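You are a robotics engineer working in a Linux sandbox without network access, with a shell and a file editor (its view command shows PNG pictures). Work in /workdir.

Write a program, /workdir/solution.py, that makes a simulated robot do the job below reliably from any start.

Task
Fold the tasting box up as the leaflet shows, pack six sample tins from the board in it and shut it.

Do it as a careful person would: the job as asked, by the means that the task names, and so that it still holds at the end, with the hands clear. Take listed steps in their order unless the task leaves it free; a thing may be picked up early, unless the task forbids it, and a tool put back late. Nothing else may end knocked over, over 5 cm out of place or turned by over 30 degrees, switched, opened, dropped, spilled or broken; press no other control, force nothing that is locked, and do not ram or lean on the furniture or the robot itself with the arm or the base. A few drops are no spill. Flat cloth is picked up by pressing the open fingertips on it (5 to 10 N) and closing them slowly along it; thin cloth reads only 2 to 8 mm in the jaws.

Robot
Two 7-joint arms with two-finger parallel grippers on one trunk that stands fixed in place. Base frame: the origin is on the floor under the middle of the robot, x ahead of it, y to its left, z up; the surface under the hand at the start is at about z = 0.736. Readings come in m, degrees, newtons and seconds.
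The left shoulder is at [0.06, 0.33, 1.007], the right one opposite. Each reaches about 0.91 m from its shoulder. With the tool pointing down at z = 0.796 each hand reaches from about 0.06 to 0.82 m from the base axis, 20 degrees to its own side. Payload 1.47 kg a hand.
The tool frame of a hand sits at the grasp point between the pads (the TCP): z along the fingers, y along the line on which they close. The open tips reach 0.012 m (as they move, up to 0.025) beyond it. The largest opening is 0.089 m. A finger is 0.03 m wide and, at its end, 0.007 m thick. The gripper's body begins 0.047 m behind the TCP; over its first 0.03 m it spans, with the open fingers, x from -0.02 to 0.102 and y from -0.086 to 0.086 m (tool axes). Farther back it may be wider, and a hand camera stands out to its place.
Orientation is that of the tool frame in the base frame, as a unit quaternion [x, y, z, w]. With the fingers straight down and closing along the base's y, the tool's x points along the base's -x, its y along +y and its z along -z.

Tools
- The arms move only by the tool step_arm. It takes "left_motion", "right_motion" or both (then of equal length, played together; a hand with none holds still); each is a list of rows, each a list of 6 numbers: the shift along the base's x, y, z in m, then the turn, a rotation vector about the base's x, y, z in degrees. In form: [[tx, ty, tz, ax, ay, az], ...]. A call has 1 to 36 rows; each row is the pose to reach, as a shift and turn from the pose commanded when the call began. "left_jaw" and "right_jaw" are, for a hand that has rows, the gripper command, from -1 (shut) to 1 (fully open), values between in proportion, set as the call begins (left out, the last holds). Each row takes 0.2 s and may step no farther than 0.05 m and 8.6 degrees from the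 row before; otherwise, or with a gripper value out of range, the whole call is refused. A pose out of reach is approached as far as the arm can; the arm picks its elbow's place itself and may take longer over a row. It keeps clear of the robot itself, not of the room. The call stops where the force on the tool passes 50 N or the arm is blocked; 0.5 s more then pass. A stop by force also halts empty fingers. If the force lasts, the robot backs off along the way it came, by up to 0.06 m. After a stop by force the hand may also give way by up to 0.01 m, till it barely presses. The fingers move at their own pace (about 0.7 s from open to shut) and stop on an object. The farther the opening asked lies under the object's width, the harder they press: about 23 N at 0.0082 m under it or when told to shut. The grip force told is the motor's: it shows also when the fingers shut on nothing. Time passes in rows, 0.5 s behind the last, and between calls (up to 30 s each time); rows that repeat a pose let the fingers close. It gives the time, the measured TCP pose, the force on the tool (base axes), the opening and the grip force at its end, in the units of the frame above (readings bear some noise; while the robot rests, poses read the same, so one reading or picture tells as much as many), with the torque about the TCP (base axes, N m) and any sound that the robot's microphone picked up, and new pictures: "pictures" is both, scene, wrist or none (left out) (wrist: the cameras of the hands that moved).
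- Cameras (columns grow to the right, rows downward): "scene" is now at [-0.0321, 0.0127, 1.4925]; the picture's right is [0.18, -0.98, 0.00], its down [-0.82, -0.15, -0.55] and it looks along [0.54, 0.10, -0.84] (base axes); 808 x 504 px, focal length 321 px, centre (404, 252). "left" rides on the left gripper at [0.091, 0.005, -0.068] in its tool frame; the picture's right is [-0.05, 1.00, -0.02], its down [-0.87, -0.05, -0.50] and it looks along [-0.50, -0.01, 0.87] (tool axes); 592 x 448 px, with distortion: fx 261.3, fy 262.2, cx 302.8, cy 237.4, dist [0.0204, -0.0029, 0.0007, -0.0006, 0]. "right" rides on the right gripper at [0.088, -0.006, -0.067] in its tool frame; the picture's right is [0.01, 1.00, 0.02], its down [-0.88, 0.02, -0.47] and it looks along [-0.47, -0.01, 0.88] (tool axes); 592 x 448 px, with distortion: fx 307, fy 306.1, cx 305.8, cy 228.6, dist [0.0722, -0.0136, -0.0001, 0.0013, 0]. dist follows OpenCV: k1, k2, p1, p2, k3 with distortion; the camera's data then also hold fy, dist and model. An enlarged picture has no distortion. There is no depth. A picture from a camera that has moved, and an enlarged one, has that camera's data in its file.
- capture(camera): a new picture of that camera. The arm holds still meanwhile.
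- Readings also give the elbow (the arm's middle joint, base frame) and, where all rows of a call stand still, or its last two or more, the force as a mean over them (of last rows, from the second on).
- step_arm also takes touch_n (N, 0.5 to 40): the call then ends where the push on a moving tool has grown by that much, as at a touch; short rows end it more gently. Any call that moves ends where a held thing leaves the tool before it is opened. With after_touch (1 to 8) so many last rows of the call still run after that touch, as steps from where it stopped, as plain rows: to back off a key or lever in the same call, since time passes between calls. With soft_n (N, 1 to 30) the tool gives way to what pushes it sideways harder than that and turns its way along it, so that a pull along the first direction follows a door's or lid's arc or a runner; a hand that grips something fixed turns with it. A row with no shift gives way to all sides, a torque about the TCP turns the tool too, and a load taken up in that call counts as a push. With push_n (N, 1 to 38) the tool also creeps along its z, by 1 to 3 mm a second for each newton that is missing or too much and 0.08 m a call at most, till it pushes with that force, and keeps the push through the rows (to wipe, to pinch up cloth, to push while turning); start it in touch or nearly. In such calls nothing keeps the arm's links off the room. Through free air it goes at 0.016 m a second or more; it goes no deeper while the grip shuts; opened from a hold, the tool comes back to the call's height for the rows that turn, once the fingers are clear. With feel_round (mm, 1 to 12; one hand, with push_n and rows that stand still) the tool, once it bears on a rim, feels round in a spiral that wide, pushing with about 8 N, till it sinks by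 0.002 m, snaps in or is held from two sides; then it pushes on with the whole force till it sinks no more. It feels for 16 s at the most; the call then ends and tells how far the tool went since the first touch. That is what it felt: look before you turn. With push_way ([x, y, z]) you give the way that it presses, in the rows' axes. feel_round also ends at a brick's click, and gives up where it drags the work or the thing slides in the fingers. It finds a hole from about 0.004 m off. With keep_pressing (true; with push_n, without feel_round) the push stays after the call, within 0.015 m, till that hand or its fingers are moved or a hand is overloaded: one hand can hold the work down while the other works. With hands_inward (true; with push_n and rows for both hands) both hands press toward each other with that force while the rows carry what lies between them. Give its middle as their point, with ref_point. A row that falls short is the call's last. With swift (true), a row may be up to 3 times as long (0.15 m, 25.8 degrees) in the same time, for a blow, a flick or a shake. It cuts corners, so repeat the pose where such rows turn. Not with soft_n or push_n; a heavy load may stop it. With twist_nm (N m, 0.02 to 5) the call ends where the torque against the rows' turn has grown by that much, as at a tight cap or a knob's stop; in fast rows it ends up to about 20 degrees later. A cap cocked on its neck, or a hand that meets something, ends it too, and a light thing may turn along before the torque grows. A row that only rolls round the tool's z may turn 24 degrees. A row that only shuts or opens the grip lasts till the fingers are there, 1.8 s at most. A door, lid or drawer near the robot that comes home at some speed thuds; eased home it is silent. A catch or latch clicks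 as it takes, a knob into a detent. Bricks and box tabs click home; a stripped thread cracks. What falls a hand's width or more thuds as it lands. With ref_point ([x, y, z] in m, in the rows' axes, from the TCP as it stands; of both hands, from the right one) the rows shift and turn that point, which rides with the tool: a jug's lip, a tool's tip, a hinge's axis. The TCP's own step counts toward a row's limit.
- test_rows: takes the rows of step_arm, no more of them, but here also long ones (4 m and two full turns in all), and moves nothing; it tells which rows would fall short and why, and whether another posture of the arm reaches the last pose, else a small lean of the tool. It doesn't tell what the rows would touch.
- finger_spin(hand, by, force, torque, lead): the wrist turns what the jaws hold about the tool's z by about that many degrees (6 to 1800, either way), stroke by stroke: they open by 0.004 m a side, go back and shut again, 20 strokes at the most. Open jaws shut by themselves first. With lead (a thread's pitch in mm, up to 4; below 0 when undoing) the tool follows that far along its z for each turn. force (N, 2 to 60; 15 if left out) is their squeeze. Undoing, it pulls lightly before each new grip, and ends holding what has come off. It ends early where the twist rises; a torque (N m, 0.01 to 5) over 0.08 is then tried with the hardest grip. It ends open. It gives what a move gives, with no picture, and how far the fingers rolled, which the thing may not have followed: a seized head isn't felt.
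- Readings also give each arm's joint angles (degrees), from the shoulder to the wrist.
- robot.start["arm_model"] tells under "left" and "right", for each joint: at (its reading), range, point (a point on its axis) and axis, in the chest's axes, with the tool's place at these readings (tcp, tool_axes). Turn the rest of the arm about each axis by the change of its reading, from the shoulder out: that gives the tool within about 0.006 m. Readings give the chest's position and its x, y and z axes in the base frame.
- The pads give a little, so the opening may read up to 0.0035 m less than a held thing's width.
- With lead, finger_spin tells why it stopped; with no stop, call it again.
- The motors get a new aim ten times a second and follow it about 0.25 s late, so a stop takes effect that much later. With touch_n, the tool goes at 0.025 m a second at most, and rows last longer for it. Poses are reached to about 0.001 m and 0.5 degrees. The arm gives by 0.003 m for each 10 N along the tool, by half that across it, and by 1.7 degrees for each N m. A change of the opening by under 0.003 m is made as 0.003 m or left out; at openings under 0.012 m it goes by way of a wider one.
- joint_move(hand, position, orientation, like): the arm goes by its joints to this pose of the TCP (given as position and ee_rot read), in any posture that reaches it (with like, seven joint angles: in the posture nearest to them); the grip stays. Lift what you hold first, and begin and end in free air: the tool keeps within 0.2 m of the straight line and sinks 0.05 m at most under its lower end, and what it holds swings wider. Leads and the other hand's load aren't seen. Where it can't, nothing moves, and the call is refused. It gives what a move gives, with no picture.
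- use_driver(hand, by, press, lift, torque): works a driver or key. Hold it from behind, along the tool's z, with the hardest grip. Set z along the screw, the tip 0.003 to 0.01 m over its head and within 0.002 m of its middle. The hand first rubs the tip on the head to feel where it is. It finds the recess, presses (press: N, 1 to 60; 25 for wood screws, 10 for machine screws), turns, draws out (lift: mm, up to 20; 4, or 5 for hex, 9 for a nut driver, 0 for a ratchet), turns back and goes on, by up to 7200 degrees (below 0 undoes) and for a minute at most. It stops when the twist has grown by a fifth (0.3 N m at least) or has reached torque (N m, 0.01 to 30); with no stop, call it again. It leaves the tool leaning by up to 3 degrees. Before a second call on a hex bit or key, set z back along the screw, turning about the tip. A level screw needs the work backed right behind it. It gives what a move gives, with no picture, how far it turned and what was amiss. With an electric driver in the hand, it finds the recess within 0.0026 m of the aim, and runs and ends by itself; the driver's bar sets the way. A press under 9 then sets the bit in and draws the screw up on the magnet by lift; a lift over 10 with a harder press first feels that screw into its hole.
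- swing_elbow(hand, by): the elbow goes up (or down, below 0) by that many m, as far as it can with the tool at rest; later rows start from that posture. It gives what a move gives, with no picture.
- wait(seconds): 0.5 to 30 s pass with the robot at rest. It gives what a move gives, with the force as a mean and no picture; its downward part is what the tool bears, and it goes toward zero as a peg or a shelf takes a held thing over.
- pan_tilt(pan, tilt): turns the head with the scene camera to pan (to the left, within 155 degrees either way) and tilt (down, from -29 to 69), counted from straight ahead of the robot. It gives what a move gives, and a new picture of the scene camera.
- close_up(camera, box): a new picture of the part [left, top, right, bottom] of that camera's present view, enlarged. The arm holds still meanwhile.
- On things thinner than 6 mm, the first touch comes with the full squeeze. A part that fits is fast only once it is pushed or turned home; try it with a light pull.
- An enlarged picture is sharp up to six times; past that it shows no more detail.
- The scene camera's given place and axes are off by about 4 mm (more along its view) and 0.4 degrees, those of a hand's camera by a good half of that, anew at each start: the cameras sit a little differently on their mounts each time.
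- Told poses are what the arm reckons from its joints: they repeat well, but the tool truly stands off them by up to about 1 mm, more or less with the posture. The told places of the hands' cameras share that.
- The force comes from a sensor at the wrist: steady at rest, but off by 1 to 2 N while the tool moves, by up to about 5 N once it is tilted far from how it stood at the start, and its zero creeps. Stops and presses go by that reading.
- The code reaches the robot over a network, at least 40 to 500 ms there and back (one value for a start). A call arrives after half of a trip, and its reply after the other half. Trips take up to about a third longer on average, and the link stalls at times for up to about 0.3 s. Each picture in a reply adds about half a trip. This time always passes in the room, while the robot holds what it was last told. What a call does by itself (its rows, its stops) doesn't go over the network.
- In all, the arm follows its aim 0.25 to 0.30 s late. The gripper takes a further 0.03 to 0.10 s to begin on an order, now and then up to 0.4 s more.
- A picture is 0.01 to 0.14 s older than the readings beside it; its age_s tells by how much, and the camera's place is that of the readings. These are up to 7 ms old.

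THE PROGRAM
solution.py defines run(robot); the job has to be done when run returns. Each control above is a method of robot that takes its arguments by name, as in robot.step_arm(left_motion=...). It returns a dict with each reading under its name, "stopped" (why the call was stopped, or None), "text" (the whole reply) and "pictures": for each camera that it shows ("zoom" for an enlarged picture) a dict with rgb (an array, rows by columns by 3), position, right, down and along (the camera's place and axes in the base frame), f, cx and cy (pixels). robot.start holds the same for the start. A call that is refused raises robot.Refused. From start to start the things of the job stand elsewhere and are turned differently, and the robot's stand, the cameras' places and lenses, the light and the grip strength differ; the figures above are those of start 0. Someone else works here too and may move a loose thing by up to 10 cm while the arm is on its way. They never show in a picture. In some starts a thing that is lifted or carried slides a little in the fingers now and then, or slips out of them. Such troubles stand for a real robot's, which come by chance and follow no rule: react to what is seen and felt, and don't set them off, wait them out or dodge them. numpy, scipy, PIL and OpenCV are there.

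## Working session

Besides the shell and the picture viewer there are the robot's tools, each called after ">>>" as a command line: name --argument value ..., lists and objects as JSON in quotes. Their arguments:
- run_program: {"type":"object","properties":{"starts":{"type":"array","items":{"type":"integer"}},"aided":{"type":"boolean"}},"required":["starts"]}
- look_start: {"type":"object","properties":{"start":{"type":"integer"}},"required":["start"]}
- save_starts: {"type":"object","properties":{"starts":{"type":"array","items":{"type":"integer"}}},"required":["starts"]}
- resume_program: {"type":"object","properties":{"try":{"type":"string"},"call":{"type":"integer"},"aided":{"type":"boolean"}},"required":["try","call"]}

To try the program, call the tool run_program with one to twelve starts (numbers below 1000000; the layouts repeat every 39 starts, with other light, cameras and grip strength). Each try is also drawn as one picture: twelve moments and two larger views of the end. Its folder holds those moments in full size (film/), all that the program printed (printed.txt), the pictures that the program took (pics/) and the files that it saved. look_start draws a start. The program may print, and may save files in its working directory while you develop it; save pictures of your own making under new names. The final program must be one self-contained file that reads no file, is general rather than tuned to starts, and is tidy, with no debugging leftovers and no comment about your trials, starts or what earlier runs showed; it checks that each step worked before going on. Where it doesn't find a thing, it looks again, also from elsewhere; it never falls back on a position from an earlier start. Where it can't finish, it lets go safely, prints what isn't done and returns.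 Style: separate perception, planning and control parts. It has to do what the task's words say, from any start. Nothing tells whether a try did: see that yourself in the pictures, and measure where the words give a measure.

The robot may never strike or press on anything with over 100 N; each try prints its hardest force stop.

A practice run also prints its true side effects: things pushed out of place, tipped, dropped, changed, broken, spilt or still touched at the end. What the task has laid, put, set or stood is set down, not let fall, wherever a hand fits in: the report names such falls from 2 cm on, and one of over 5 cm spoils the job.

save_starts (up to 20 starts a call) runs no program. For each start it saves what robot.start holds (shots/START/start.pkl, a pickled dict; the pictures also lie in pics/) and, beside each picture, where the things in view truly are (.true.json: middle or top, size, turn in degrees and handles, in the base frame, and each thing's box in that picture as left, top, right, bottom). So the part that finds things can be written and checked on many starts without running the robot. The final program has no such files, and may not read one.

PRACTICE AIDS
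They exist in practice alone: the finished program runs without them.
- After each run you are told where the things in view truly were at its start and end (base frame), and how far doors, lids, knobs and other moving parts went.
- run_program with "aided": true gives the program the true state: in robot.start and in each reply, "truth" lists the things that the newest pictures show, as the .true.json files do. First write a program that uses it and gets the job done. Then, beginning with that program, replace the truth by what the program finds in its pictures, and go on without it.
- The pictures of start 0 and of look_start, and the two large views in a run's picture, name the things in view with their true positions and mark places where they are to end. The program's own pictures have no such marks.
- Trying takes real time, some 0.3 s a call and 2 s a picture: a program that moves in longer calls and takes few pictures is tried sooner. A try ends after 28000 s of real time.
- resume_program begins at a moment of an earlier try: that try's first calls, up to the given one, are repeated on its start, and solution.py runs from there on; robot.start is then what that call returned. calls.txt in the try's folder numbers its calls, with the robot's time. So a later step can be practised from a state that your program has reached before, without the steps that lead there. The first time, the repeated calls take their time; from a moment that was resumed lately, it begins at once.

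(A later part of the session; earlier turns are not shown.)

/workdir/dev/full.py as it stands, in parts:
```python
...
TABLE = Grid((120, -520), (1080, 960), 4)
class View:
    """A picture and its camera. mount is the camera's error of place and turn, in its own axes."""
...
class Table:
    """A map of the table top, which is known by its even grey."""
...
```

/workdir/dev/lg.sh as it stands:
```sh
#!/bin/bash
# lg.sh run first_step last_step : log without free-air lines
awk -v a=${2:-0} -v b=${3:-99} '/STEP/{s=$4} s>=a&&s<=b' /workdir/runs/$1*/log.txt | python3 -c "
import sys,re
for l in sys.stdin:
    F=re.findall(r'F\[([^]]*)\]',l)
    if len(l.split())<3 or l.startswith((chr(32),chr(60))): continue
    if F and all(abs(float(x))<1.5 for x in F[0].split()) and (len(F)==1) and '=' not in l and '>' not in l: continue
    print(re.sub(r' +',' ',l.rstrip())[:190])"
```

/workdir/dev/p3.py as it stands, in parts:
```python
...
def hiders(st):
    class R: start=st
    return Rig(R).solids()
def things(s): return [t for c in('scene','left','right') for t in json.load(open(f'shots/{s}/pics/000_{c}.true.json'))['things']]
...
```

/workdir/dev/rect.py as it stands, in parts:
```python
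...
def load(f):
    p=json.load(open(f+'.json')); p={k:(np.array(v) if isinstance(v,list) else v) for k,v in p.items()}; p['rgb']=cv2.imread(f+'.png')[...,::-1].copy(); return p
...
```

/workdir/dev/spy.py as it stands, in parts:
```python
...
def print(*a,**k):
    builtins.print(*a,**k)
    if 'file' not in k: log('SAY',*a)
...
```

>>> run_program --starts '[4,7,20,1]' --aided true

```text
start 4: the program ran to its end; ended at 1082 s after 846 calls; force stops 0; side effects: none; picture: runs/058_start4/film.png
truly, at the start (base frame, m): tasting box middle [0.473, 0.15, 0.75], turned 50.0 degrees; sample tin middle [0.518, -0.18, 0.768], turned 18.0 degrees; tasting box inside top [0.471, 0.151, 0.752], turned 50.0 degrees; sample tin middle [0.43, -0.165, 0.768], turned -145.0 degrees; sample tin middle [0.504, -0.074, 0.768], turned -15.0 degrees; sample tin middle [0.409, -0.105, 0.768], turned -137.0 degrees; sample tin middle [0.356, -0.183, 0.768], turned 79.0 degrees; sample tin middle [0.345, -0.097, 0.768], turned -23.0 degrees; tasting box left side middle [0.402, 0.065, 0.75], turned to 0.0 degrees (shut 90.0, open 0.0); tasting box left front ear middle [0.475, 0.004, 0.75], turned to -0.0 degrees (shut 90.0, open 0.0); tasting box front wall middle [0.544, 0.09, 0.75], turned to -0.0 degrees (shut 90.0, open 0.0); tasting box wall top middle [0.565, 0.072, 0.75], turned to -0.0 degrees (shut 90.0, open 0.0); tasting box inner wall middle [0.586, 0.055, 0.75], turned to 0.0 degrees (shut 90.0, open 0.0); tasting box left back ear middle [0.331, 0.124, 0.75], turned to 0.0 degrees (shut 90.0, open 0.0); burr spring middle [0.505, -0.426, 0.755], turned -33.0 degrees; tasting box back wall middle [0.401, 0.209, 0.75], turned to -0.0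 degrees (shut 90.0, open 0.0)
truly, at the end (base frame, m): tasting box middle [0.472, 0.131, 0.75], turned -4.0 degrees; sample tin middle [0.527, 0.154, 0.761], turned -15.0 degrees; tasting box inside top [0.472, 0.132, 0.752], turned -4.0 degrees; sample tin middle [0.423, 0.164, 0.761], turned -145.0 degrees; sample tin middle [0.474, 0.16, 0.761], turned -23.0 degrees; sample tin middle [0.52, 0.102, 0.761], turned -155.0 degrees; sample tin middle [0.42, 0.109, 0.761], turned 18.0 degrees; sample tin middle [0.469, 0.107, 0.761], turned 79.0 degrees; tasting box wall top middle [0.467, 0.065, 0.799], turned to 82.0 degrees (shut 90.0, open 0.0); tasting box inner wall middle [0.467, 0.068, 0.776], turned to 97.1 degrees (shut 90.0, open 0.0); tasting box right front ear middle [0.524, 0.06, 0.774], turned to 89.6 degrees (shut 90.0, open 0.0); tasting box right side middle [0.558, 0.124, 0.774], turned to 89.6 degrees (shut 90.0, open 0.0); tasting box front wall middle [0.466, 0.061, 0.774], turned to 89.5 degrees (shut 90.0, open 0.0); tasting box right back ear middle [0.537, 0.193, 0.774], turned to 85.8 degrees (shut 90.0, open 0.0); tasting box left front ear middle [0.41, 0.069, 0.774], turned to 89.6 degrees (shut 90.0, open 0.0); tasting box right lid wing middle [0.564, 0.266, 0.841], turned to 92.2 degrees (shut 90.0, open 0.0)
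truly, parts that move: tasting box left side turns from 90 (shut) to 0 (open) degrees: 0 at the start, 0 to 159.7 on the way, 89.7 at the end; tasting box left front ear turns from 90 (shut) to 0 (open) degrees: -0 at the start, -74.6 to 93.1 on the way, 89.6 at the end; tasting box front wall turns from 90 (shut) to 0 (open) degrees: -0 at the start, -0 to 90.7 on the way, 89.5 at the end; tasting box wall top turns from 90 (shut) to 0 (open) degrees: -0 at the start, -0.1 to 96.5 on the way, 82 at the end; tasting box inner wall turns from 90 (shut) to 0 (open) degrees: 0 at the start, 0 to 109.4 on the way, 97.1 at the end; tasting box left back ear turns from 90 (shut) to 0 (open) degrees: 0 at the start, -74.5 to 86 on the way, 86 at the end; tasting box back wall turns from 90 (shut) to 0 (open) degrees: -0 at the start, -0.1 to 41.9 on the way, 41.8 at the end; tasting box right lid wing turns from 90 (shut) to 0 (open) degrees: 0 at the start, 0 to 159.5 on the way, 92.2 at the end
FAIL 15 RecursionError('maximum recursion depth exceeded')
Ls=90 Lfe=90 fw=90 top=82 in=97 Lbe=86 bw=42 Rw=92 tuck=71 lid=0 Rbe=86 Rs=90 Rfe=90 Lw=92

start 7: the program ran to its end; ended at 833 s after 760 calls; force stops 0; side effects: none; picture: runs/058_start7/film.png
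truly, at the start (base frame, m): tasting box middle [0.524, 0.192, 0.734], turned -10.0 degrees; sample tin middle [0.61, -0.104, 0.753], turned -148.0 degrees; tasting box inside top [0.525, 0.194, 0.736], turned -10.0 degrees; sample tin middle [0.663, -0.102, 0.753], turned 0.0 degrees; sample tin middle [0.525, -0.162, 0.753], turned -3.0 degrees; sample tin middle [0.698, -0.185, 0.753], turned -9.0 degrees; sample tin middle [0.524, -0.218, 0.753], turned 156.0 degrees; sample tin middle [0.608, -0.203, 0.753], turned -172.0 degrees; board middle [0.615, -0.15, 0.738], turned -72.0 degrees; burr spring middle [0.686, -0.406, 0.739], turned -114.0 degrees; tasting box left front ear middle [0.398, 0.119, 0.734], turned to -0.0 degrees (shut 90.0, open 0.0); tasting box left side middle [0.416, 0.212, 0.734], turned to 0.0 degrees (shut 90.0, open 0.0); tasting box front wall middle [0.507, 0.1, 0.734], turned to -0.0 degrees (shut 90.0, open 0.0); tasting box wall top middle [0.502, 0.073, 0.734], turned to -0.0 degrees (shut 90.0, open 0.0); tasting box inner wall middle [0.498, 0.047, 0.734], turned to 0.0 degrees (shut 90.0, open 0.0); tasting box left back ear middle [0.433, 0.303, 0.734], turned to 0.0 degrees (shut 90.0, open 0.0)
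truly, at the end (base frame, m): tasting box middle [0.483, 0.129, 0.734], turned -5.0 degrees; sample tin middle [0.61, -0.104, 0.753], turned -147.0 degrees; tasting box inside top [0.483, 0.131, 0.736], turned -5.0 degrees; sample tin middle [0.663, -0.102, 0.753], turned 0.0 degrees; sample tin middle [0.525, -0.162, 0.753], turned -3.0 degrees; sample tin middle [0.698, -0.185, 0.753], turned -9.0 degrees; sample tin middle [0.524, -0.218, 0.753], turned 156.0 degrees; sample tin middle [0.608, -0.203, 0.753], turned -172.0 degrees; board middle [0.615, -0.15, 0.738], turned -72.0 degrees; tasting box right front ear middle [0.535, 0.059, 0.759], turned to 89.6 degrees (shut 90.0, open 0.0); tasting box front wall middle [0.477, 0.06, 0.759], turned to 89.4 degrees (shut 90.0, open 0.0); tasting box wall top middle [0.477, 0.064, 0.783], turned to 82.9 degrees (shut 90.0, open 0.0); tasting box inner wall middle [0.478, 0.067, 0.76], turned to 96.2 degrees (shut 90.0, open 0.0); tasting box right side middle [0.57, 0.122, 0.759], turned to 89.3 degrees (shut 90.0, open 0.0); tasting box left front ear middle [0.42, 0.069, 0.759], turned to 89.6 degrees (shut 90.0, open 0.0); tasting box right back ear middle [0.549, 0.191, 0.759], turned to 85.7 degrees (shut 90.0, open 0.0)
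truly, parts that move: tasting box left front ear turns from 90 (shut) to 0 (open) degrees: -0 at the start, -74.8 to 92.8 on the way, 89.6 at the end; tasting box left side turns from 90 (shut) to 0 (open) degrees: 0 at the start, 0 to 159.8 on the way, 90 at the end; tasting box front wall turns from 90 (shut) to 0 (open) degrees: -0 at the start, -0 to 90.7 on the way, 89.4 at the end; tasting box wall top turns from 90 (shut) to 0 (open) degrees: -0 at the start, -0 to 97.1 on the way, 82.9 at the end; tasting box inner wall turns from 90 (shut) to 0 (open) degrees: 0 at the start, 0 to 109.3 on the way, 96.2 at the end; tasting box left back ear turns from 90 (shut) to 0 (open) degrees: 0 at the start, -74.7 to 86.4 on the way, 86.4 at the end; tasting box left lid wing turns from 90 (shut) to 0 (open) degrees: 0 at the start, 0 to 160.1 on the way, 91.3 at the end; tasting box lid flap turns from 90 (shut) to 0 (open) degrees: 0 at the start, 0 to 139.2 on the way, 69.6 at the end
FAIL 15 RecursionError('maximum recursion depth exceeded')
Lfe=90 Ls=90 fw=89 top=83 in=96 Lbe=86 Lw=91 tuck=70 lid=0 bw=43 Rs=89 Rbe=86 Rfe=90 Rw=91

start 20: the program ran to its end; ended at 1056 s after 881 calls; force stops 0; side effects: none; picture: runs/058_start20/film.png
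truly, at the start (base frame, m): tasting box middle [0.675, 0.059, 0.737], turned 35.0 degrees; sample tin middle [0.681, -0.26, 0.756], turned 55.0 degrees; tasting box inside top [0.674, 0.061, 0.738], turned 35.0 degrees; sample tin middle [0.636, -0.194, 0.756], turned -47.0 degrees; sample tin middle [0.581, -0.21, 0.756], turned -104.0 degrees; sample tin middle [0.505, -0.275, 0.756], turned -4.0 degrees; sample tin middle [0.617, -0.261, 0.756], turned -129.0 degrees; sample tin middle [0.476, -0.209, 0.756], turned -17.0 degrees; tasting box left back ear middle [0.531, 0.072, 0.737], turned to 0.0 degrees (shut 90.0, open 0.0); tasting box left lid wing middle [0.487, 0.153, 0.737], turned to 0.0 degrees (shut 90.0, open 0.0); tasting box left side middle [0.584, -0.004, 0.737], turned to 0.0 degrees (shut 90.0, open 0.0); tasting box back wall middle [0.621, 0.136, 0.737], turned to -0.0 degrees (shut 90.0, open 0.0); tasting box lid middle [0.571, 0.208, 0.737], turned to 0.0 degrees (shut 90.0, open 0.0); tasting box lid flap middle [0.523, 0.276, 0.737], turned to 0.0 degrees (shut 90.0, open 0.0); tasting box left front ear middle [0.638, -0.082, 0.737], turned to -0.0 degrees (shut 90.0, open 0.0); tasting box right lid wing middle [0.651, 0.267, 0.737], turned to 0.0 degrees (shut 90.0, open 0.0)
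truly, at the end (base frame, m): tasting box middle [0.503, 0.114, 0.737], turned -4.0 degrees; sample tin middle [0.555, 0.14, 0.749], turned -51.0 degrees; tasting box inside top [0.503, 0.116, 0.738], turned -4.0 degrees; sample tin middle [0.455, 0.146, 0.749], turned -133.0 degrees; sample tin middle [0.505, 0.143, 0.749], turned -36.0 degrees; sample tin middle [0.552, 0.085, 0.749], turned -4.0 degrees; sample tin middle [0.451, 0.093, 0.749], turned -148.0 degrees; sample tin middle [0.523, 0.031, 0.755], turned -4.0 degrees; tasting box wall top middle [0.498, 0.048, 0.785], turned to 83.4 degrees (shut 90.0, open 0.0); tasting box inner wall middle [0.498, 0.052, 0.762], turned to 95.7 degrees (shut 90.0, open 0.0); tasting box front wall middle [0.497, 0.045, 0.761], turned to 89.4 degrees (shut 90.0, open 0.0); tasting box right front ear middle [0.555, 0.044, 0.761], turned to 89.6 degrees (shut 90.0, open 0.0); tasting box left front ear middle [0.44, 0.053, 0.761], turned to 89.6 degrees (shut 90.0, open 0.0); tasting box right side middle [0.589, 0.108, 0.761], turned to 89.4 degrees (shut 90.0, open 0.0); tasting box left side middle [0.416, 0.121, 0.761], turned to 89.2 degrees (shut 90.0, open 0.0); tasting box right back ear middle [0.568, 0.177, 0.761], turned to 85.8 degrees (shut 90.0, open 0.0)
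truly, parts that move: tasting box left back ear turns from 90 (shut) to 0 (open) degrees: 0 at the start, -72.8 to 85.6 on the way, 85.6 at the end; tasting box left lid wing turns from 90 (shut) to 0 (open) degrees: 0 at the start, 0 to 157.3 on the way, 89.6 at the end; tasting box left side turns from 90 (shut) to 0 (open) degrees: 0 at the start, 0 to 159.1 on the way, 89.2 at the end; tasting box back wall turns from 90 (shut) to 0 (open) degrees: -0 at the start, -0.1 to 43.3 on the way, 43.1 at the end; tasting box lid turns from 90 (shut) to 0 (open) degrees: 0 at the start, 0 to 10.6 on the way, 0.4 at the end; tasting box lid flap turns from 90 (shut) to 0 (open) degrees: 0 at the start, 0 to 137.1 on the way, 69.1 at the end; tasting box left front ear turns from 90 (shut) to 0 (open) degrees: -0 at the start, -72.8 to 94.8 on the way, 89.6 at the end; tasting box right lid wing turns from 90 (shut) to 0 (open) degrees: 0 at the start, 0 to 157.3 on the way, 89.5 at the end
FAIL 15 RecursionError('maximum recursion depth exceeded')
Lbe=86 Lw=90 Ls=89 bw=43 lid=0 tuck=69 Lfe=90 Rw=90 fw=89 Rs=89 top=83 Rbe=86 in=96 Rfe=90

start 1: the program ran to its end; ended at 741 s after 385 calls; force stops 0; side effects: none; picture: runs/058_start1/film.png
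truly, at the start (base frame, m): tasting box middle [0.438, 0.179, 0.737], turned -18.0 degrees; sample tin middle [0.522, -0.04, 0.756], turned 11.0 degrees; tasting box inside top [0.439, 0.181, 0.739], turned -18.0 degrees; sample tin middle [0.447, -0.032, 0.756], turned 165.0 degrees; sample tin middle [0.396, -0.06, 0.756], turned -138.0 degrees; sample tin middle [0.572, -0.11, 0.756], turned 70.0 degrees; sample tin middle [0.488, -0.145, 0.756], turned -100.0 degrees; sample tin middle [0.408, -0.134, 0.756], turned 54.0 degrees; tasting box right side middle [0.544, 0.145, 0.737], turned to 0.0 degrees (shut 90.0, open 0.0); tasting box right front ear middle [0.514, 0.055, 0.737], turned to -0.0 degrees (shut 90.0, open 0.0); tasting box front wall middle [0.41, 0.09, 0.737], turned to -0.0 degrees (shut 90.0, open 0.0); tasting box wall top middle [0.401, 0.064, 0.737], turned to -0.0 degrees (shut 90.0, open 0.0); tasting box inner wall middle [0.393, 0.039, 0.737], turned to 0.0 degrees (shut 90.0, open 0.0); tasting box right back ear middle [0.572, 0.233, 0.737], turned to 0.0 degrees (shut 90.0, open 0.0); tasting box back wall middle [0.467, 0.268, 0.737], turned to -0.0 degrees (shut 90.0, open 0.0); tasting box left side middle [0.333, 0.213, 0.737], turned to 0.0 degrees (shut 90.0, open 0.0)
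truly, at the end (base frame, m): tasting box middle [0.432, 0.149, 0.737], turned -4.0 degrees; tasting box inside top [0.432, 0.15, 0.739], turned -4.0 degrees; napkin middle [0.328, 0.711, 0.755], its own corners [[0.328, 0.709, 0.736], [0.385, 0.637, 0.751], [0.398, 0.702, 0.736], [0.229, 0.807, 0.766]], 25% lying open; burr spring middle [0.606, -0.389, 0.742], turned -139.0 degrees; cone burr middle [0.651, -0.439, 0.749], turned -43.0 degrees; ring burr middle [0.644, -0.499, 0.745], turned -53.0 degrees; tasting box left back ear middle [0.377, 0.219, 0.761], turned to 89.4 degrees (shut 90.0, open 0.0)
truly, parts that move: tasting box right side turns from 90 (shut) to 0 (open) degrees: 0 at the start, 0 to 160.2 on the way, 89.7 at the end; tasting box right front ear turns from 90 (shut) to 0 (open) degrees: -0 at the start, -76.1 to 91.8 on the way, 89.6 at the end; tasting box front wall turns from 90 (shut) to 0 (open) degrees: -0 at the start, -0 to 90.6 on the way, 89.4 at the end; tasting box wall top turns from 90 (shut) to 0 (open) degrees: -0 at the start, -0.1 to 97.2 on the way, 83.9 at the end; tasting box inner wall turns from 90 (shut) to 0 (open) degrees: 0 at the start, 0 to 110 on the way, 95.2 at the end; tasting box right back ear turns from 90 (shut) to 0 (open) degrees: 0 at the start, -76 to 90 on the way, 89.4 at the end; tasting box back wall turns from 90 (shut) to 0 (open) degrees: -0 at the start, -0.1 to 90.5 on the way, 87.5 at the end; tasting box left side turns from 90 (shut) to 0 (open) degrees: 0 at the start, 0 to 160.1 on the way, 89.8 at the end
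done
Rs=90 Rfe=90 fw=89 top=84 in=95 Rbe=89 bw=88 Ls=90 Lw=94 tuck=85 Lbe=89 lid=94 Lfe=90 Rw=93
```

```bash
cd /workdir && for s in 4 7 20 1; do echo == $s; grep -h "SAY\|JOINT\|reach\|stopped" runs/058_start$s/log.txt | cut -c1-330 | awk '{k=$0; sub(/^[0-9]+ [0-9]+s/,"",k); gsub(/[-0-9.]+/,"",k); if(c[k]++<3) print}'; done; dev/lg.sh 058_start7 15 15 | head -12
```

```text
== 4
9 15s   R[0.0 -14.6 18.7] F[0.0 0.4 -0.3] g0 > stopped in row 1 (right hand): the force on the tool changed by as much as was asked; the commanded pose now lies on the row's line, as far along as the tool got 
288 511s   R[29.3 -52.3 8.4] F[0.4 0.5 0.0] g35 > stopped in row 1 (right hand): the force on the tool changed by as much as was asked; the commanded pose now lies on the row's line, as far along as the tool got 
301 530s   R[29.3 51.0 8.3] F[0.2 0.2 -0.2] g35 > stopped in row 1 (right hand): the force on the tool changed by as much as was asked; the commanded pose now lies on the row's line, as far along as the tool got 
356 612s   R[-24.5 -0.8 95.2] F[0.5 0.6 -0.9] g89 > right hand out of reach, approached as far as the arm can: row 1 (row 1: joint 1 at its end (1 is at the shoulder); short by 0.004 m and 11.0 degrees) 
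357 612s   R[-24.6 -3.1 96.3] F[0.5 0.4 -1.0] g89 > right hand out of reach, approached as far as the arm can: row 1 (row 1: joint 1 at its end (1 is at the shoulder); short by 0.003 m and 8.0 degrees) 
358 614s   R[-24.5 -3.6 98.2] F[0.3 0.8 -1.1] g89 > right hand out of reach, approached as far as the arm can: row 1 (row 1: joint 1 at its end (1 is at the shoulder); short by 0.003 m and 7.0 degrees) 
845 1081s SAY FAIL 15 RecursionError('maximum recursion depth exceeded') 
845 1081s SAY Ls=90 Lfe=90 fw=90 top=82 in=97 Lbe=86 bw=42 Rw=92 tuck=71 lid=0 Rbe=86 Rs=90 Rfe=90 Lw=92 
== 7
9 16s   R[13.0 -6.1 4.1] F[-0.1 -0.7 0.2] g0 > stopped in row 2 (right hand): the force on the tool changed by as much as was asked; the commanded pose now lies on the row's line, as far along as the tool got 
265 429s   R[-50.6 -82.4 63.9] F[0.1 0.1 -0.3] g39 > right hand out of reach, approached as far as the arm can: row 7 (row 7: joint 1 at its end (1 is at the shoulder); short by 0.027 m and 4.0 degrees) 
266 430s   R[-51.2 -82.5 63.8] F[0.2 -0.4 -0.4] g39 > right hand out of reach, approached as far as the arm can: row 1 (row 1: joint 1 at its end (1 is at the shoulder); short by 0.028 m and 4.0 degrees) 
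267 431s   R[-50.3 -82.2 63.9] F[-0.1 -0.2 -0.3] g39 > right hand out of reach, approached as far as the arm can: row 1 (row 1: joint 1 at its end (1 is at the shoulder); short by 0.028 m and 4.0 degrees) 
758 831s   R[-221.5 -146.2 15.5] F[0.4 -0.8 0.1] g39 > stopped in row 1 (right hand): the force on the tool changed by as much as was asked; the commanded pose now lies on the row's line, as far along as the tool got 
759 832s SAY FAIL 15 RecursionError('maximum recursion depth exceeded') 
759 832s SAY Lfe=90 Ls=90 fw=89 top=83 in=96 Lbe=86 Lw=91 tuck=70 lid=0 bw=43 Rs=89 Rbe=86 Rfe=90 Rw=91 
== 20
9 17s   R[1.2 -13.9 8.2] F[0.0 -0.1 0.6] g0 > stopped in row 2 (right hand): the force on the tool changed by as much as was asked; the commanded pose now lies on the row's line, as far along as the tool got 
302 508s   R[28.6 -51.2 63.3] F[-0.5 0.1 1.1] g14 > stopped in row 12 (right hand): the held thing left the tool; the commanded pose is now the measured one 
320 532s   R[29.3 -50.7 8.9] F[-0.8 -0.2 1.7] g39 > stopped in row 1 (right hand): the force on the tool changed by as much as was asked; the commanded pose now lies on the row's line, as far along as the tool got 
333 553s   R[28.9 50.1 8.3] F[-0.9 -0.1 1.6] g39 > stopped in row 1 (right hand): the force on the tool changed by as much as was asked; the commanded pose now lies on the row's line, as far along as the tool got 
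381 623s   R[-53.1 -18.3 63.8] F[-0.5 0.2 0.9] g0 > stopped in row 13 (right hand): the held thing left the tool; the commanded pose is now the measured one 
391 636s   R[-22.6 0.6 136.0] F[-0.2 0.7 0.8] g89 > right hand out of reach, approached as far as the arm can: row 3 (row 3: joint 1 at its end (1 is at the shoulder); short by 0.006 m and 5.0 degrees) 
392 636s   R[-23.5 0.4 136.1] F[-0.6 0.1 1.1] g89 > right hand out of reach, approached as far as the arm can: row 1 (row 1: joint 1 at its end (1 is at the shoulder); short by 0.015 m and 11.0 degrees) 
393 637s   R[-23.5 0.4 136.0] F[-0.5 -0.0 1.0] g89 > right hand out of reach, approached as far as the arm can: row 1 (row 1: joint 1 at its end (1 is at the shoulder); short by 0.015 m and 11.0 degrees) 
880 1056s SAY FAIL 15 RecursionError('maximum recursion depth exceeded') 
880 1056s SAY Lbe=86 Lw=90 Ls=89 bw=43 lid=0 tuck=69 Lfe=90 Rw=90 fw=89 Rs=89 top=83 Rbe=86 in=96 Rfe=90 
== 1
9 18s   R[14.1 -5.0 4.5] F[0.1 0.7 0.2] g0 > stopped in row 2 (right hand): the force on the tool changed by as much as was asked; the commanded pose now lies on the row's line, as far along as the tool got 
286 559s   R[29.2 -51.1 7.9] F[-0.5 -0.7 0.5] g35 > stopped in row 1 (right hand): the force on the tool changed by as much as was asked; the commanded pose now lies on the row's line, as far along as the tool got 
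299 583s   R[30.2 50.5 7.9] F[-0.2 -0.9 0.4] g36 > stopped in row 1 (right hand): the force on the tool changed by as much as was asked; the commanded pose now lies on the row's line, as far along as the tool got 
384 740s SAY done 
384 740s SAY Rs=90 Rfe=90 fw=89 top=84 in=95 Rbe=89 bw=88 Ls=90 Lw=94 tuck=85 Lbe=89 lid=94 Lfe=90 Rw=93 
250 410s STEP 15 pack
253 414s R[25.4 -0.4 162.9] F[0.1 -0.3 0.2] g89 Lbe=86 lid=0 bw=43
255 416s tins
257 418s fit [482.8 129.7 85.1] q0.99 err[-0.2 0.7 -0.6 0.1]
258 418s tins [-341.9 -70.8 10.0] [-320.8 -153.3 10.0] [-294.1 -241.3 10.0] [-286.1 -67.0 10.0] [-222.0 -146.8 10.0] [-214.4 -199.3 10.0]
265 429s R[-50.6 -82.4 63.9] F[0.1 0.1 -0.3] g39 > right hand out of reach, approached as far as the arm can: row 7 (row 7: joint 1 at its end (1 is at the shoulder); short by 0.027 m and 4.
266 430s R[-51.2 -82.5 63.8] F[0.2 -0.4 -0.4] g39 > right hand out of reach, approached as far as the arm can: row 1 (row 1: joint 1 at its end (1 is at the shoulder); short by 0.028 m and 4
267 431s R[-50.3 -82.2 63.9] F[-0.1 -0.2 -0.3] g39 > right hand out of reach, approached as far as the arm can: row 1 (row 1: joint 1 at its end (1 is at the shoulder); short by 0.028 m and 
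268 432s R[-50.4 -82.3 63.8] F[-0.2 -0.1 -0.1] g39 > right hand out of reach, approached as far as the arm can: row 1 (row 1: joint 1 at its end (1 is at the shoulder); short by 0.027 m and 
269 433s R[-50.3 -82.2 63.9] F[-0.4 0.1 -0.2] g39 > right hand out of reach, approached as far as the arm can: row 1 (row 1: joint 1 at its end (1 is at the shoulder); short by 0.027 m and 3
270 433s R[-49.2 -81.6 63.7] F[0.0 -0.1 -0.4] g39 > right hand out of reach, approached as far as the arm can: row 1 (row 1: joint 1 at its end (1 is at the shoulder); short by 0.027 m and 3
271 434s R[-49.3 -81.6 63.7] F[0.0 0.0 -0.3] g39 > right hand out of reach, approached as far as the arm can: row 1 (row 1: joint 1 at its end (1 is at the shoulder); short by 0.027 m and 3.Traceback (most recent call last):
  File "<string>", line 7, in <module>
    print(re.sub(r' +',' ',l.rstrip())[:190])
    ~~~~~^^^^^^^^^^^^^^^^^^^^^^^^^^^^^^^^^^^^
BrokenPipeError: [Errno 32] Broken pipe
```

View /workdir/runs/058_start1/film.png

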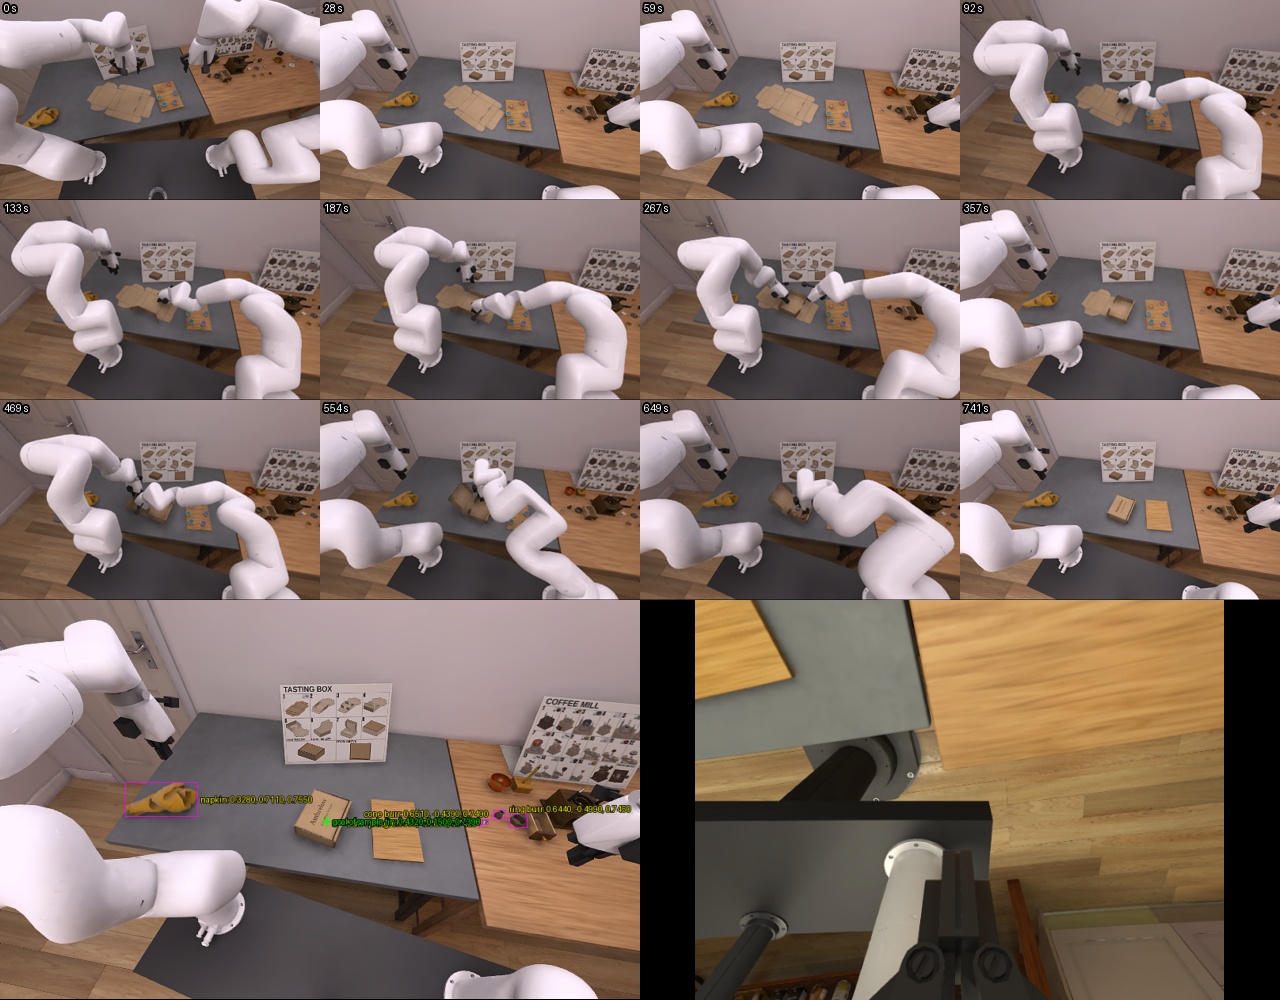

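```bash
cd /workdir
dev/lg.sh 058_start20 15 15 | grep -v "fit \[" | head -42 | cut -c1-170; ls runs/058_start20/pics | tail -12 | tr '\n' ' '; ls runs/058_start20/film
```

```text
287 486s STEP 15 pack
290 491s R[24.5 -0.7 162.3] F[-0.9 -0.2 1.0] g89 Lbe=86 bw=43 lid=0
292 492s tins
295 495s tins [-472.9 128.3 10.0] [-387.0 -34.5 10.0] [-364.3 -145.1 10.0] [-357.4 -207.7 10.0] [-316.2 -105.2 10.0] [-323.4 -0.4 10.0] [-295.0 -158.7 10.0]
302 508s R[28.6 -51.2 63.3] F[-0.5 0.1 1.1] g14 > stopped in row 12 (right hand): the held thing left the tool; the commanded pose is now the measured one
306 512s tins [15.0 -42.6 3.0]
309 515s tins [-472.7 128.9 10.0] [-387.0 -34.0 10.0] [-364.5 -144.6 10.0] [-357.6 -207.3 10.0] [-316.4 -104.8 10.0] [-295.2 -158.3 10.0] [15.9 -42.7 3.0]
310 519s R[14.9 -43.0 93.8] F[-0.7 -0.1 1.6] g56
314 525s R[15.2 -44.0 8.9] F[-0.9 0.3 3.5] g39
320 532s R[29.3 -50.7 8.9] F[-0.8 -0.2 1.7] g39 > stopped in row 1 (right hand): the force on the tool changed by as much as was asked; the commanded pose now lies on the
333 553s R[28.9 50.1 8.3] F[-0.9 -0.1 1.6] g39 > stopped in row 1 (right hand): the force on the tool changed by as much as was asked; the commanded pose now lies on the 
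346 571s R[28.6 -0.7 8.6] F[-0.8 0.0 1.2] g40 > stopped in row 1 (right hand): the force on the tool changed by as much as was asked; the commanded pose now lies on the r
359 591s R[-25.9 -51.6 8.7] F[-0.4 0.1 1.2] g39 > stopped in row 1 (right hand): the force on the tool changed by as much as was asked; the commanded pose now lies on the
372 609s R[-25.1 49.9 8.8] F[-0.6 -0.1 1.4] g40 > stopped in row 1 (right hand): the force on the tool changed by as much as was asked; the commanded pose now lies on the
381 623s R[-53.1 -18.3 63.8] F[-0.5 0.2 0.9] g0 > stopped in row 13 (right hand): the held thing left the tool; the commanded pose is now the measured one
385 627s tins [-24.0 -51.7 3.0] [-24.2 49.9 3.0] [30.9 -50.8 3.0] [30.3 -0.0 3.0] [29.8 49.7 3.0]
388 630s tins [-472.3 134.1 10.0] [-80.2 1.8 10.0] [-25.9 -50.0 3.0] [-24.8 51.2 3.0] [28.7 -49.3 3.0] [29.3 0.3 3.0] [28.9 49.9 3.0]
391 636s R[-22.6 0.6 136.0] F[-0.2 0.7 0.8] g89 > right hand out of reach, approached as far as the arm can: row 3 (row 3: joint 1 at its end (1 is at the shoulder); shor
392 636s R[-23.5 0.4 136.1] F[-0.6 0.1 1.1] g89 > right hand out of reach, approached as far as the arm can: row 1 (row 1: joint 1 at its end (1 is at the shoulder); shor
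393 637s R[-23.5 0.4 136.0] F[-0.5 -0.0 1.0] g89 > right hand out of reach, approached as far as the arm can: row 1 (row 1: joint 1 at its end (1 is at the shoulder); sho
394 639s R[-22.5 0.9 136.4] F[-0.7 0.1 0.9] g89 > right hand out of reach, approached as far as the arm can: row 1 (row 1: joint 1 at its end (1 is at the shoulder); shor
395 640s R[-22.4 0.6 136.9] F[-0.6 -0.0 0.9] g89 > right hand out of reach, approached as far as the arm can: row 1 (row 1: joint 1 at its end (1 is at the shoulder); sho
396 641s R[-21.9 -0.4 136.9] F[-0.6 -0.3 1.0] g89 > right hand out of reach, approached as far as the arm can: row 1 (row 1: joint 1 at its end (1 is at the shoulder); sh
397 642s R[-21.9 -0.2 138.1] F[-0.6 -0.1 0.9] g89 > right hand out of reach, approached as far as the arm can: row 1 (row 1: joint 1 at its end (1 is at the shoulder); sh
398 642s R[-21.9 -0.3 138.1] F[-0.7 -0.2 0.8] g89 > right hand out of reach, approached as far as the arm can: row 1 (row 1: joint 1 at its end (1 is at the shoulder); sh
399 643s R[-21.0 -0.0 138.1] F[-0.6 -0.0 1.0] g89 > right hand out of reach, approached as far as the arm can: row 1 (row 1: joint 1 at its end (1 is at the shoulder); sh
400 644s R[-21.0 -0.0 138.2] F[-0.7 -0.1 0.9] g89 > right hand out of reach, approached as far as the arm can: row 1 (row 1: joint 1 at its end (1 is at the shoulder); sh
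401 645s R[-20.9 -0.0 138.5] F[-0.5 -0.1 0.8] g89 > right hand out of reach, approached as far as the arm can: row 1 (row 1: joint 1 at its end (1 is at the shoulder); sh
402 646s R[-20.5 0.2 138.9] F[-0.5 -0.0 0.8] g89 > right hand out of reach, approached as far as the arm can: row 1 (row 1: joint 1 at its end (1 is at the shoulder); sho
403 647s R[-20.6 0.2 138.8] F[-0.3 -0.1 0.8] g89 > right hand out of reach, approached as far as the arm can: row 1 (row 1: joint 1 at its end (1 is at the shoulder); sho
404 648s R[-20.4 0.4 140.0] F[-0.5 -0.1 0.7] g89 > right hand out of reach, approached as far as the arm can: row 1 (row 1: joint 1 at its end (1 is at the shoulder); sho
405 648s R[-19.4 0.7 140.0] F[-0.5 -0.1 0.9] g89 > right hand out of reach, approached as far as the arm can: row 1 (row 1: joint 1 at its end (1 is at the shoulder); sho
406 649s R[-19.5 0.6 140.1] F[-0.5 -0.1 1.1] g89 > right hand out of reach, approached as far as the arm can: row 1 (row 1: joint 1 at its end (1 is at the shoulder); sho
407 650s R[-19.5 0.6 140.1] F[-0.4 -0.1 1.0] g89 > right hand out of reach, approached as far as the arm can: row 1 (row 1: joint 1 at its end (1 is at the shoulder); sho
408 651s R[-19.5 0.6 140.2] F[-0.5 -0.1 0.9] g89 > right hand out of reach, approached as far as the arm can: row 1 (row 1: joint 1 at its end (1 is at the shoulder); sho
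409 652s R[-19.7 0.5 141.2] F[-0.6 -0.0 1.0] g89 > right hand out of reach, approached as far as the arm can: row 1 (row 1: joint 1 at its end (1 is at the shoulder); sho
410 653s R[-18.6 1.1 141.1] F[-0.6 -0.0 1.0] g89 > right hand out of reach, approached as far as the arm can: row 1 (row 1: joint 1 at its end (1 is at the shoulder); sho
411 654s R[-18.6 1.0 141.2] F[-0.6 -0.1 0.9] g89 > right hand out of reach, approached as far as the arm can: row 1 (row 1: joint 1 at its end (1 is at the shoulder); sho
412 654s R[-18.5 1.0 141.2] F[-0.7 -0.0 0.8] g89 > right hand out of reach, approached as far as the arm can: row 1 (row 1: joint 1 at its end (1 is at the shoulder); sho
413 655s R[-18.2 -0.1 142.0] F[-0.6 -0.0 0.8] g89 > right hand out of reach, approached as far as the arm can: row 1 (row 1: joint 1 at its end (1 is at the shoulder); sh
414 656s R[-18.3 -0.2 142.2] F[-0.7 -0.1 1.0] g89 > right hand out of reach, approached as far as the arm can: row 1 (row 1: joint 1 at its end (1 is at the shoulder); sh
415 657s R[-18.2 -0.2 142.2] F[-0.7 -0.1 1.0] g89 > right hand out of reach, approached as far as the arm can: row 1 (row 1: joint 1 at its end (1 is at the shoulder); sh
421_right.json 421_right.png 430_right.json 430_right.png 432_zoom.json 432_zoom.png 433_zoom.json 433_zoom.png 435_right.json 435_right.png 936_zoom.json 936_zoom.png 00_0s.png
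01_39s.png
02_70s.png
03_112s.png
04_161s.png
05_269s.png
06_356s.png
07_515s.png
08_605s.png
09_745s.png
10_870s.png
11_1056s.pngTraceback (most recent call last):
  File "<string>", line 7, in <module>
    print(re.sub(r' +',' ',l.rstrip())[:190])
    ~~~~~^^^^^^^^^^^^^^^^^^^^^^^^^^^^^^^^^^^^
BrokenPipeError: [Errno 32] Broken pipe
```

```bash
cd /workdir && python3 -c "
import cv2,numpy as np
d='runs/058_start20/pics/'
a=cv2.imread(d+'430_right.png');b=cv2.imread(d+'435_right.png');c=cv2.imread(d+'433_zoom.png');e=cv2.imread(d+'432_zoom.png')
top=np.hstack([a,b]); c=cv2.resize(c,(592,369),interpolation=cv2.INTER_AREA); e=e[100:469,216:808]
cv2.imwrite('view/a.png',np.vstack([top,np.hstack([c,e])]))"
```

```text
(no output)
```

View /workdir/view/a.png

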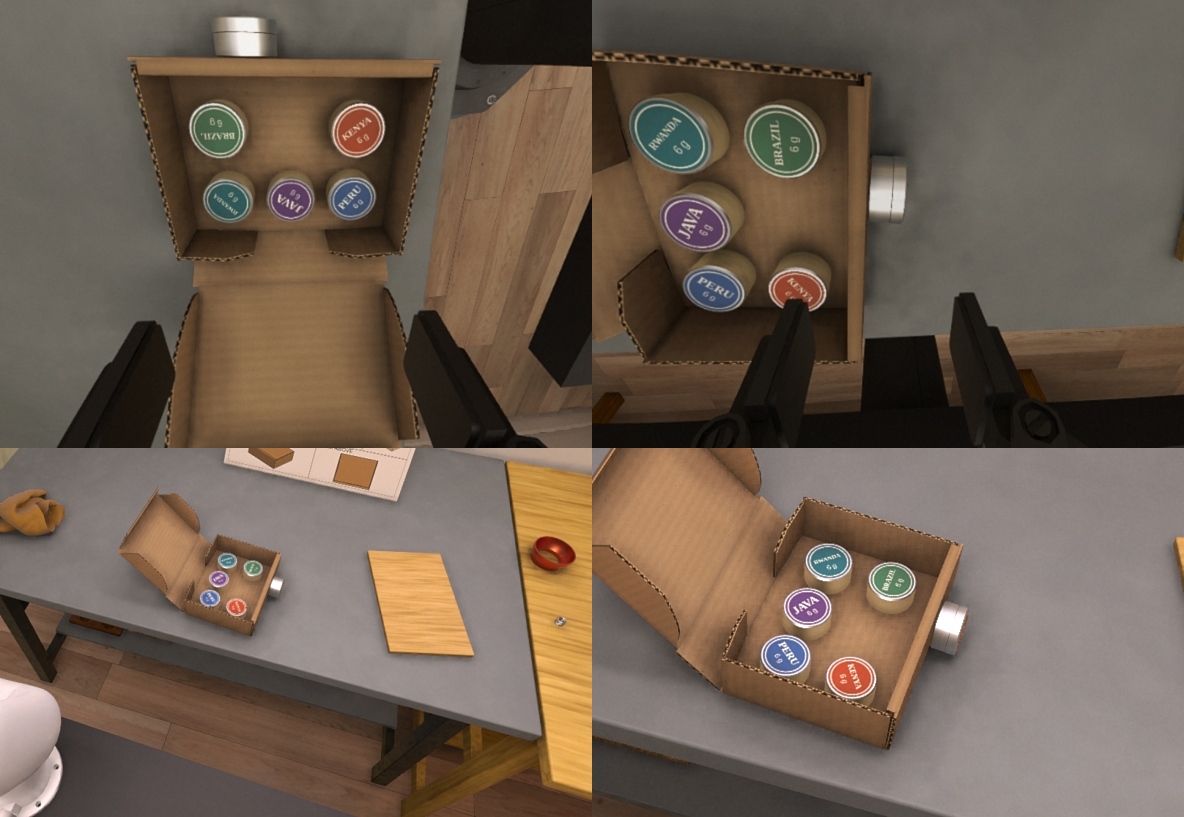

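```bash
cd /workdir && sed -n 1,14p dev/p3.py; python3 - <<'E'
import json,glob
for f in sorted(glob.glob('shots/4/**/*.true.json',recursive=True))[:3]:
    t=json.load(open(f)); t=t if isinstance(t,list) else t.get('things',t)
    print(f,[x['name'] for x in t])
E
```

```text
import sys,pickle,json,time; sys.path.insert(0,'dev')
from full import *
def hiders(st):
    class R: start=st
    return Rig(R).solids()
def things(s): return [t for c in('scene','left','right') for t in json.load(open(f'shots/{s}/pics/000_{c}.true.json'))['things']]
def world(s):
    st=pickle.load(open(f'shots/{s}/start.pkl','rb')); t=[t for t in things(s) if t['name']=='tasting box'][0]; z=t['foot_top_z'][0]*1000
    v=View(st['pictures']['scene'],np.zeros(6),hiders(st)); T=Table(v,z); o=Outline(v,TABLE,z,T); b=o.search(Box((500,150,z),0))
    b,q=Outline(v,Grid(b.origin[:2]-330,b.origin[:2]+330,1.5),z,T).fit(b); T.mark_obstacles(b)
    ob=(T.clear<0)&(v.cover(TABLE,v.hiders,z)==0); x,y=np.moveaxis(TABLE.points,-1,0)
    lf=ndimage.binary_opening(ob&(x>600)&(y>-250)&(y<650)&(v.at(v.warmth,TABLE.points,z)<T.grey+0.3)&(v.at(v.light,TABLE.points,z)>T.light+0.2),iterations=2)
    if lf.any(): ob|=TABLE.cover([TABLE.points[lf]])>0
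    T.clear=signed_distance(~ob); return T,b,st
shots/4/pics/000_left.true.json ['tasting box', 'sample tin', 'tasting box inside', 'sample tin', 'sample tin', 'sample tin', 'sample tin', 'sample tin', 'tasting box left side', 'tasting box left front ear', 'tasting box front wall', 'tasting box wall top', 'tasting box inner wall', 'tasting box left back ear', 'burr spring', 'tasting box back wall']
shots/4/pics/000_right.true.json ['tasting box', 'sample tin', 'tasting box inside', 'sample tin', 'sample tin', 'sample tin', 'sample tin', 'sample tin', 'tasting box left side', 'tasting box left front ear', 'tasting box front wall', 'tasting box wall top', 'tasting box inner wall', 'tasting box left back ear', 'burr spring', 'tasting box back wall']
shots/4/pics/000_scene.true.json ['tasting box', 'sample tin', 'tasting box inside', 'sample tin', 'sample tin', 'sample tin', 'sample tin', 'sample tin', 'tasting box left side', 'tasting box left front ear', 'tasting box front wall', 'tasting box wall top', 'tasting box inner wall', 'tasting box left back ear', 'burr spring', 'tasting box back wall']
```

```bash
cd /workdir && cat > dev/far.py <<'E'
exec(''.join(open('dev/p3.py').readlines()[:14]))
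out=[]
for s in range(39):
    st=pickle.load(open(f'shots/{s}/start.pkl','rb')); t=[t for t in things(s) if t['name']=='tasting box'][0]; z=t['foot_top_z'][0]*1000
    v=View(st['pictures']['scene'],np.zeros(6),hiders(st)); T=Table(v,z)
    P=TABLE.points[T.bare].astype(np.float32); c=cv2.boxPoints(cv2.minAreaRect(P))
    e=max(((c[i],c[(i+1)%4]) for i in range(4) if abs((c[i]-c[(i+1)%4])[1])>abs((c[i]-c[(i+1)%4])[0])),key=lambda e:e[0][0]+e[1][0])
    f=lambda y:e[0][0]+(y-e[0][1])*(e[1][0]-e[0][0])/(e[1][1]-e[0][1])
    out.append((s,round(f(-330)),round(f(100)),round(f(520))))
print(sorted(out,key=lambda o:o[1])[:5]);print(sorted(out,key=lambda o:o[2])[:5]); print(sorted(out,key=lambda o:o[3])[:5])
E
python3 dev/far.py
```

```text
[(26, 894, 978, 1060), (8, 933, 995, 1056), (38, 960, 946, 931), (29, 976, 1025, 1073), (28, 978, 1003, 1027)]
[(38, 960, 946, 931), (23, 1036, 965, 895), (22, 1021, 970, 921), (26, 894, 978, 1060), (1, 1060, 993, 927)]
[(23, 1036, 965, 895), (22, 1021, 970, 921), (1, 1060, 993, 927), (38, 960, 946, 931), (30, 1116, 1030, 946)]
```

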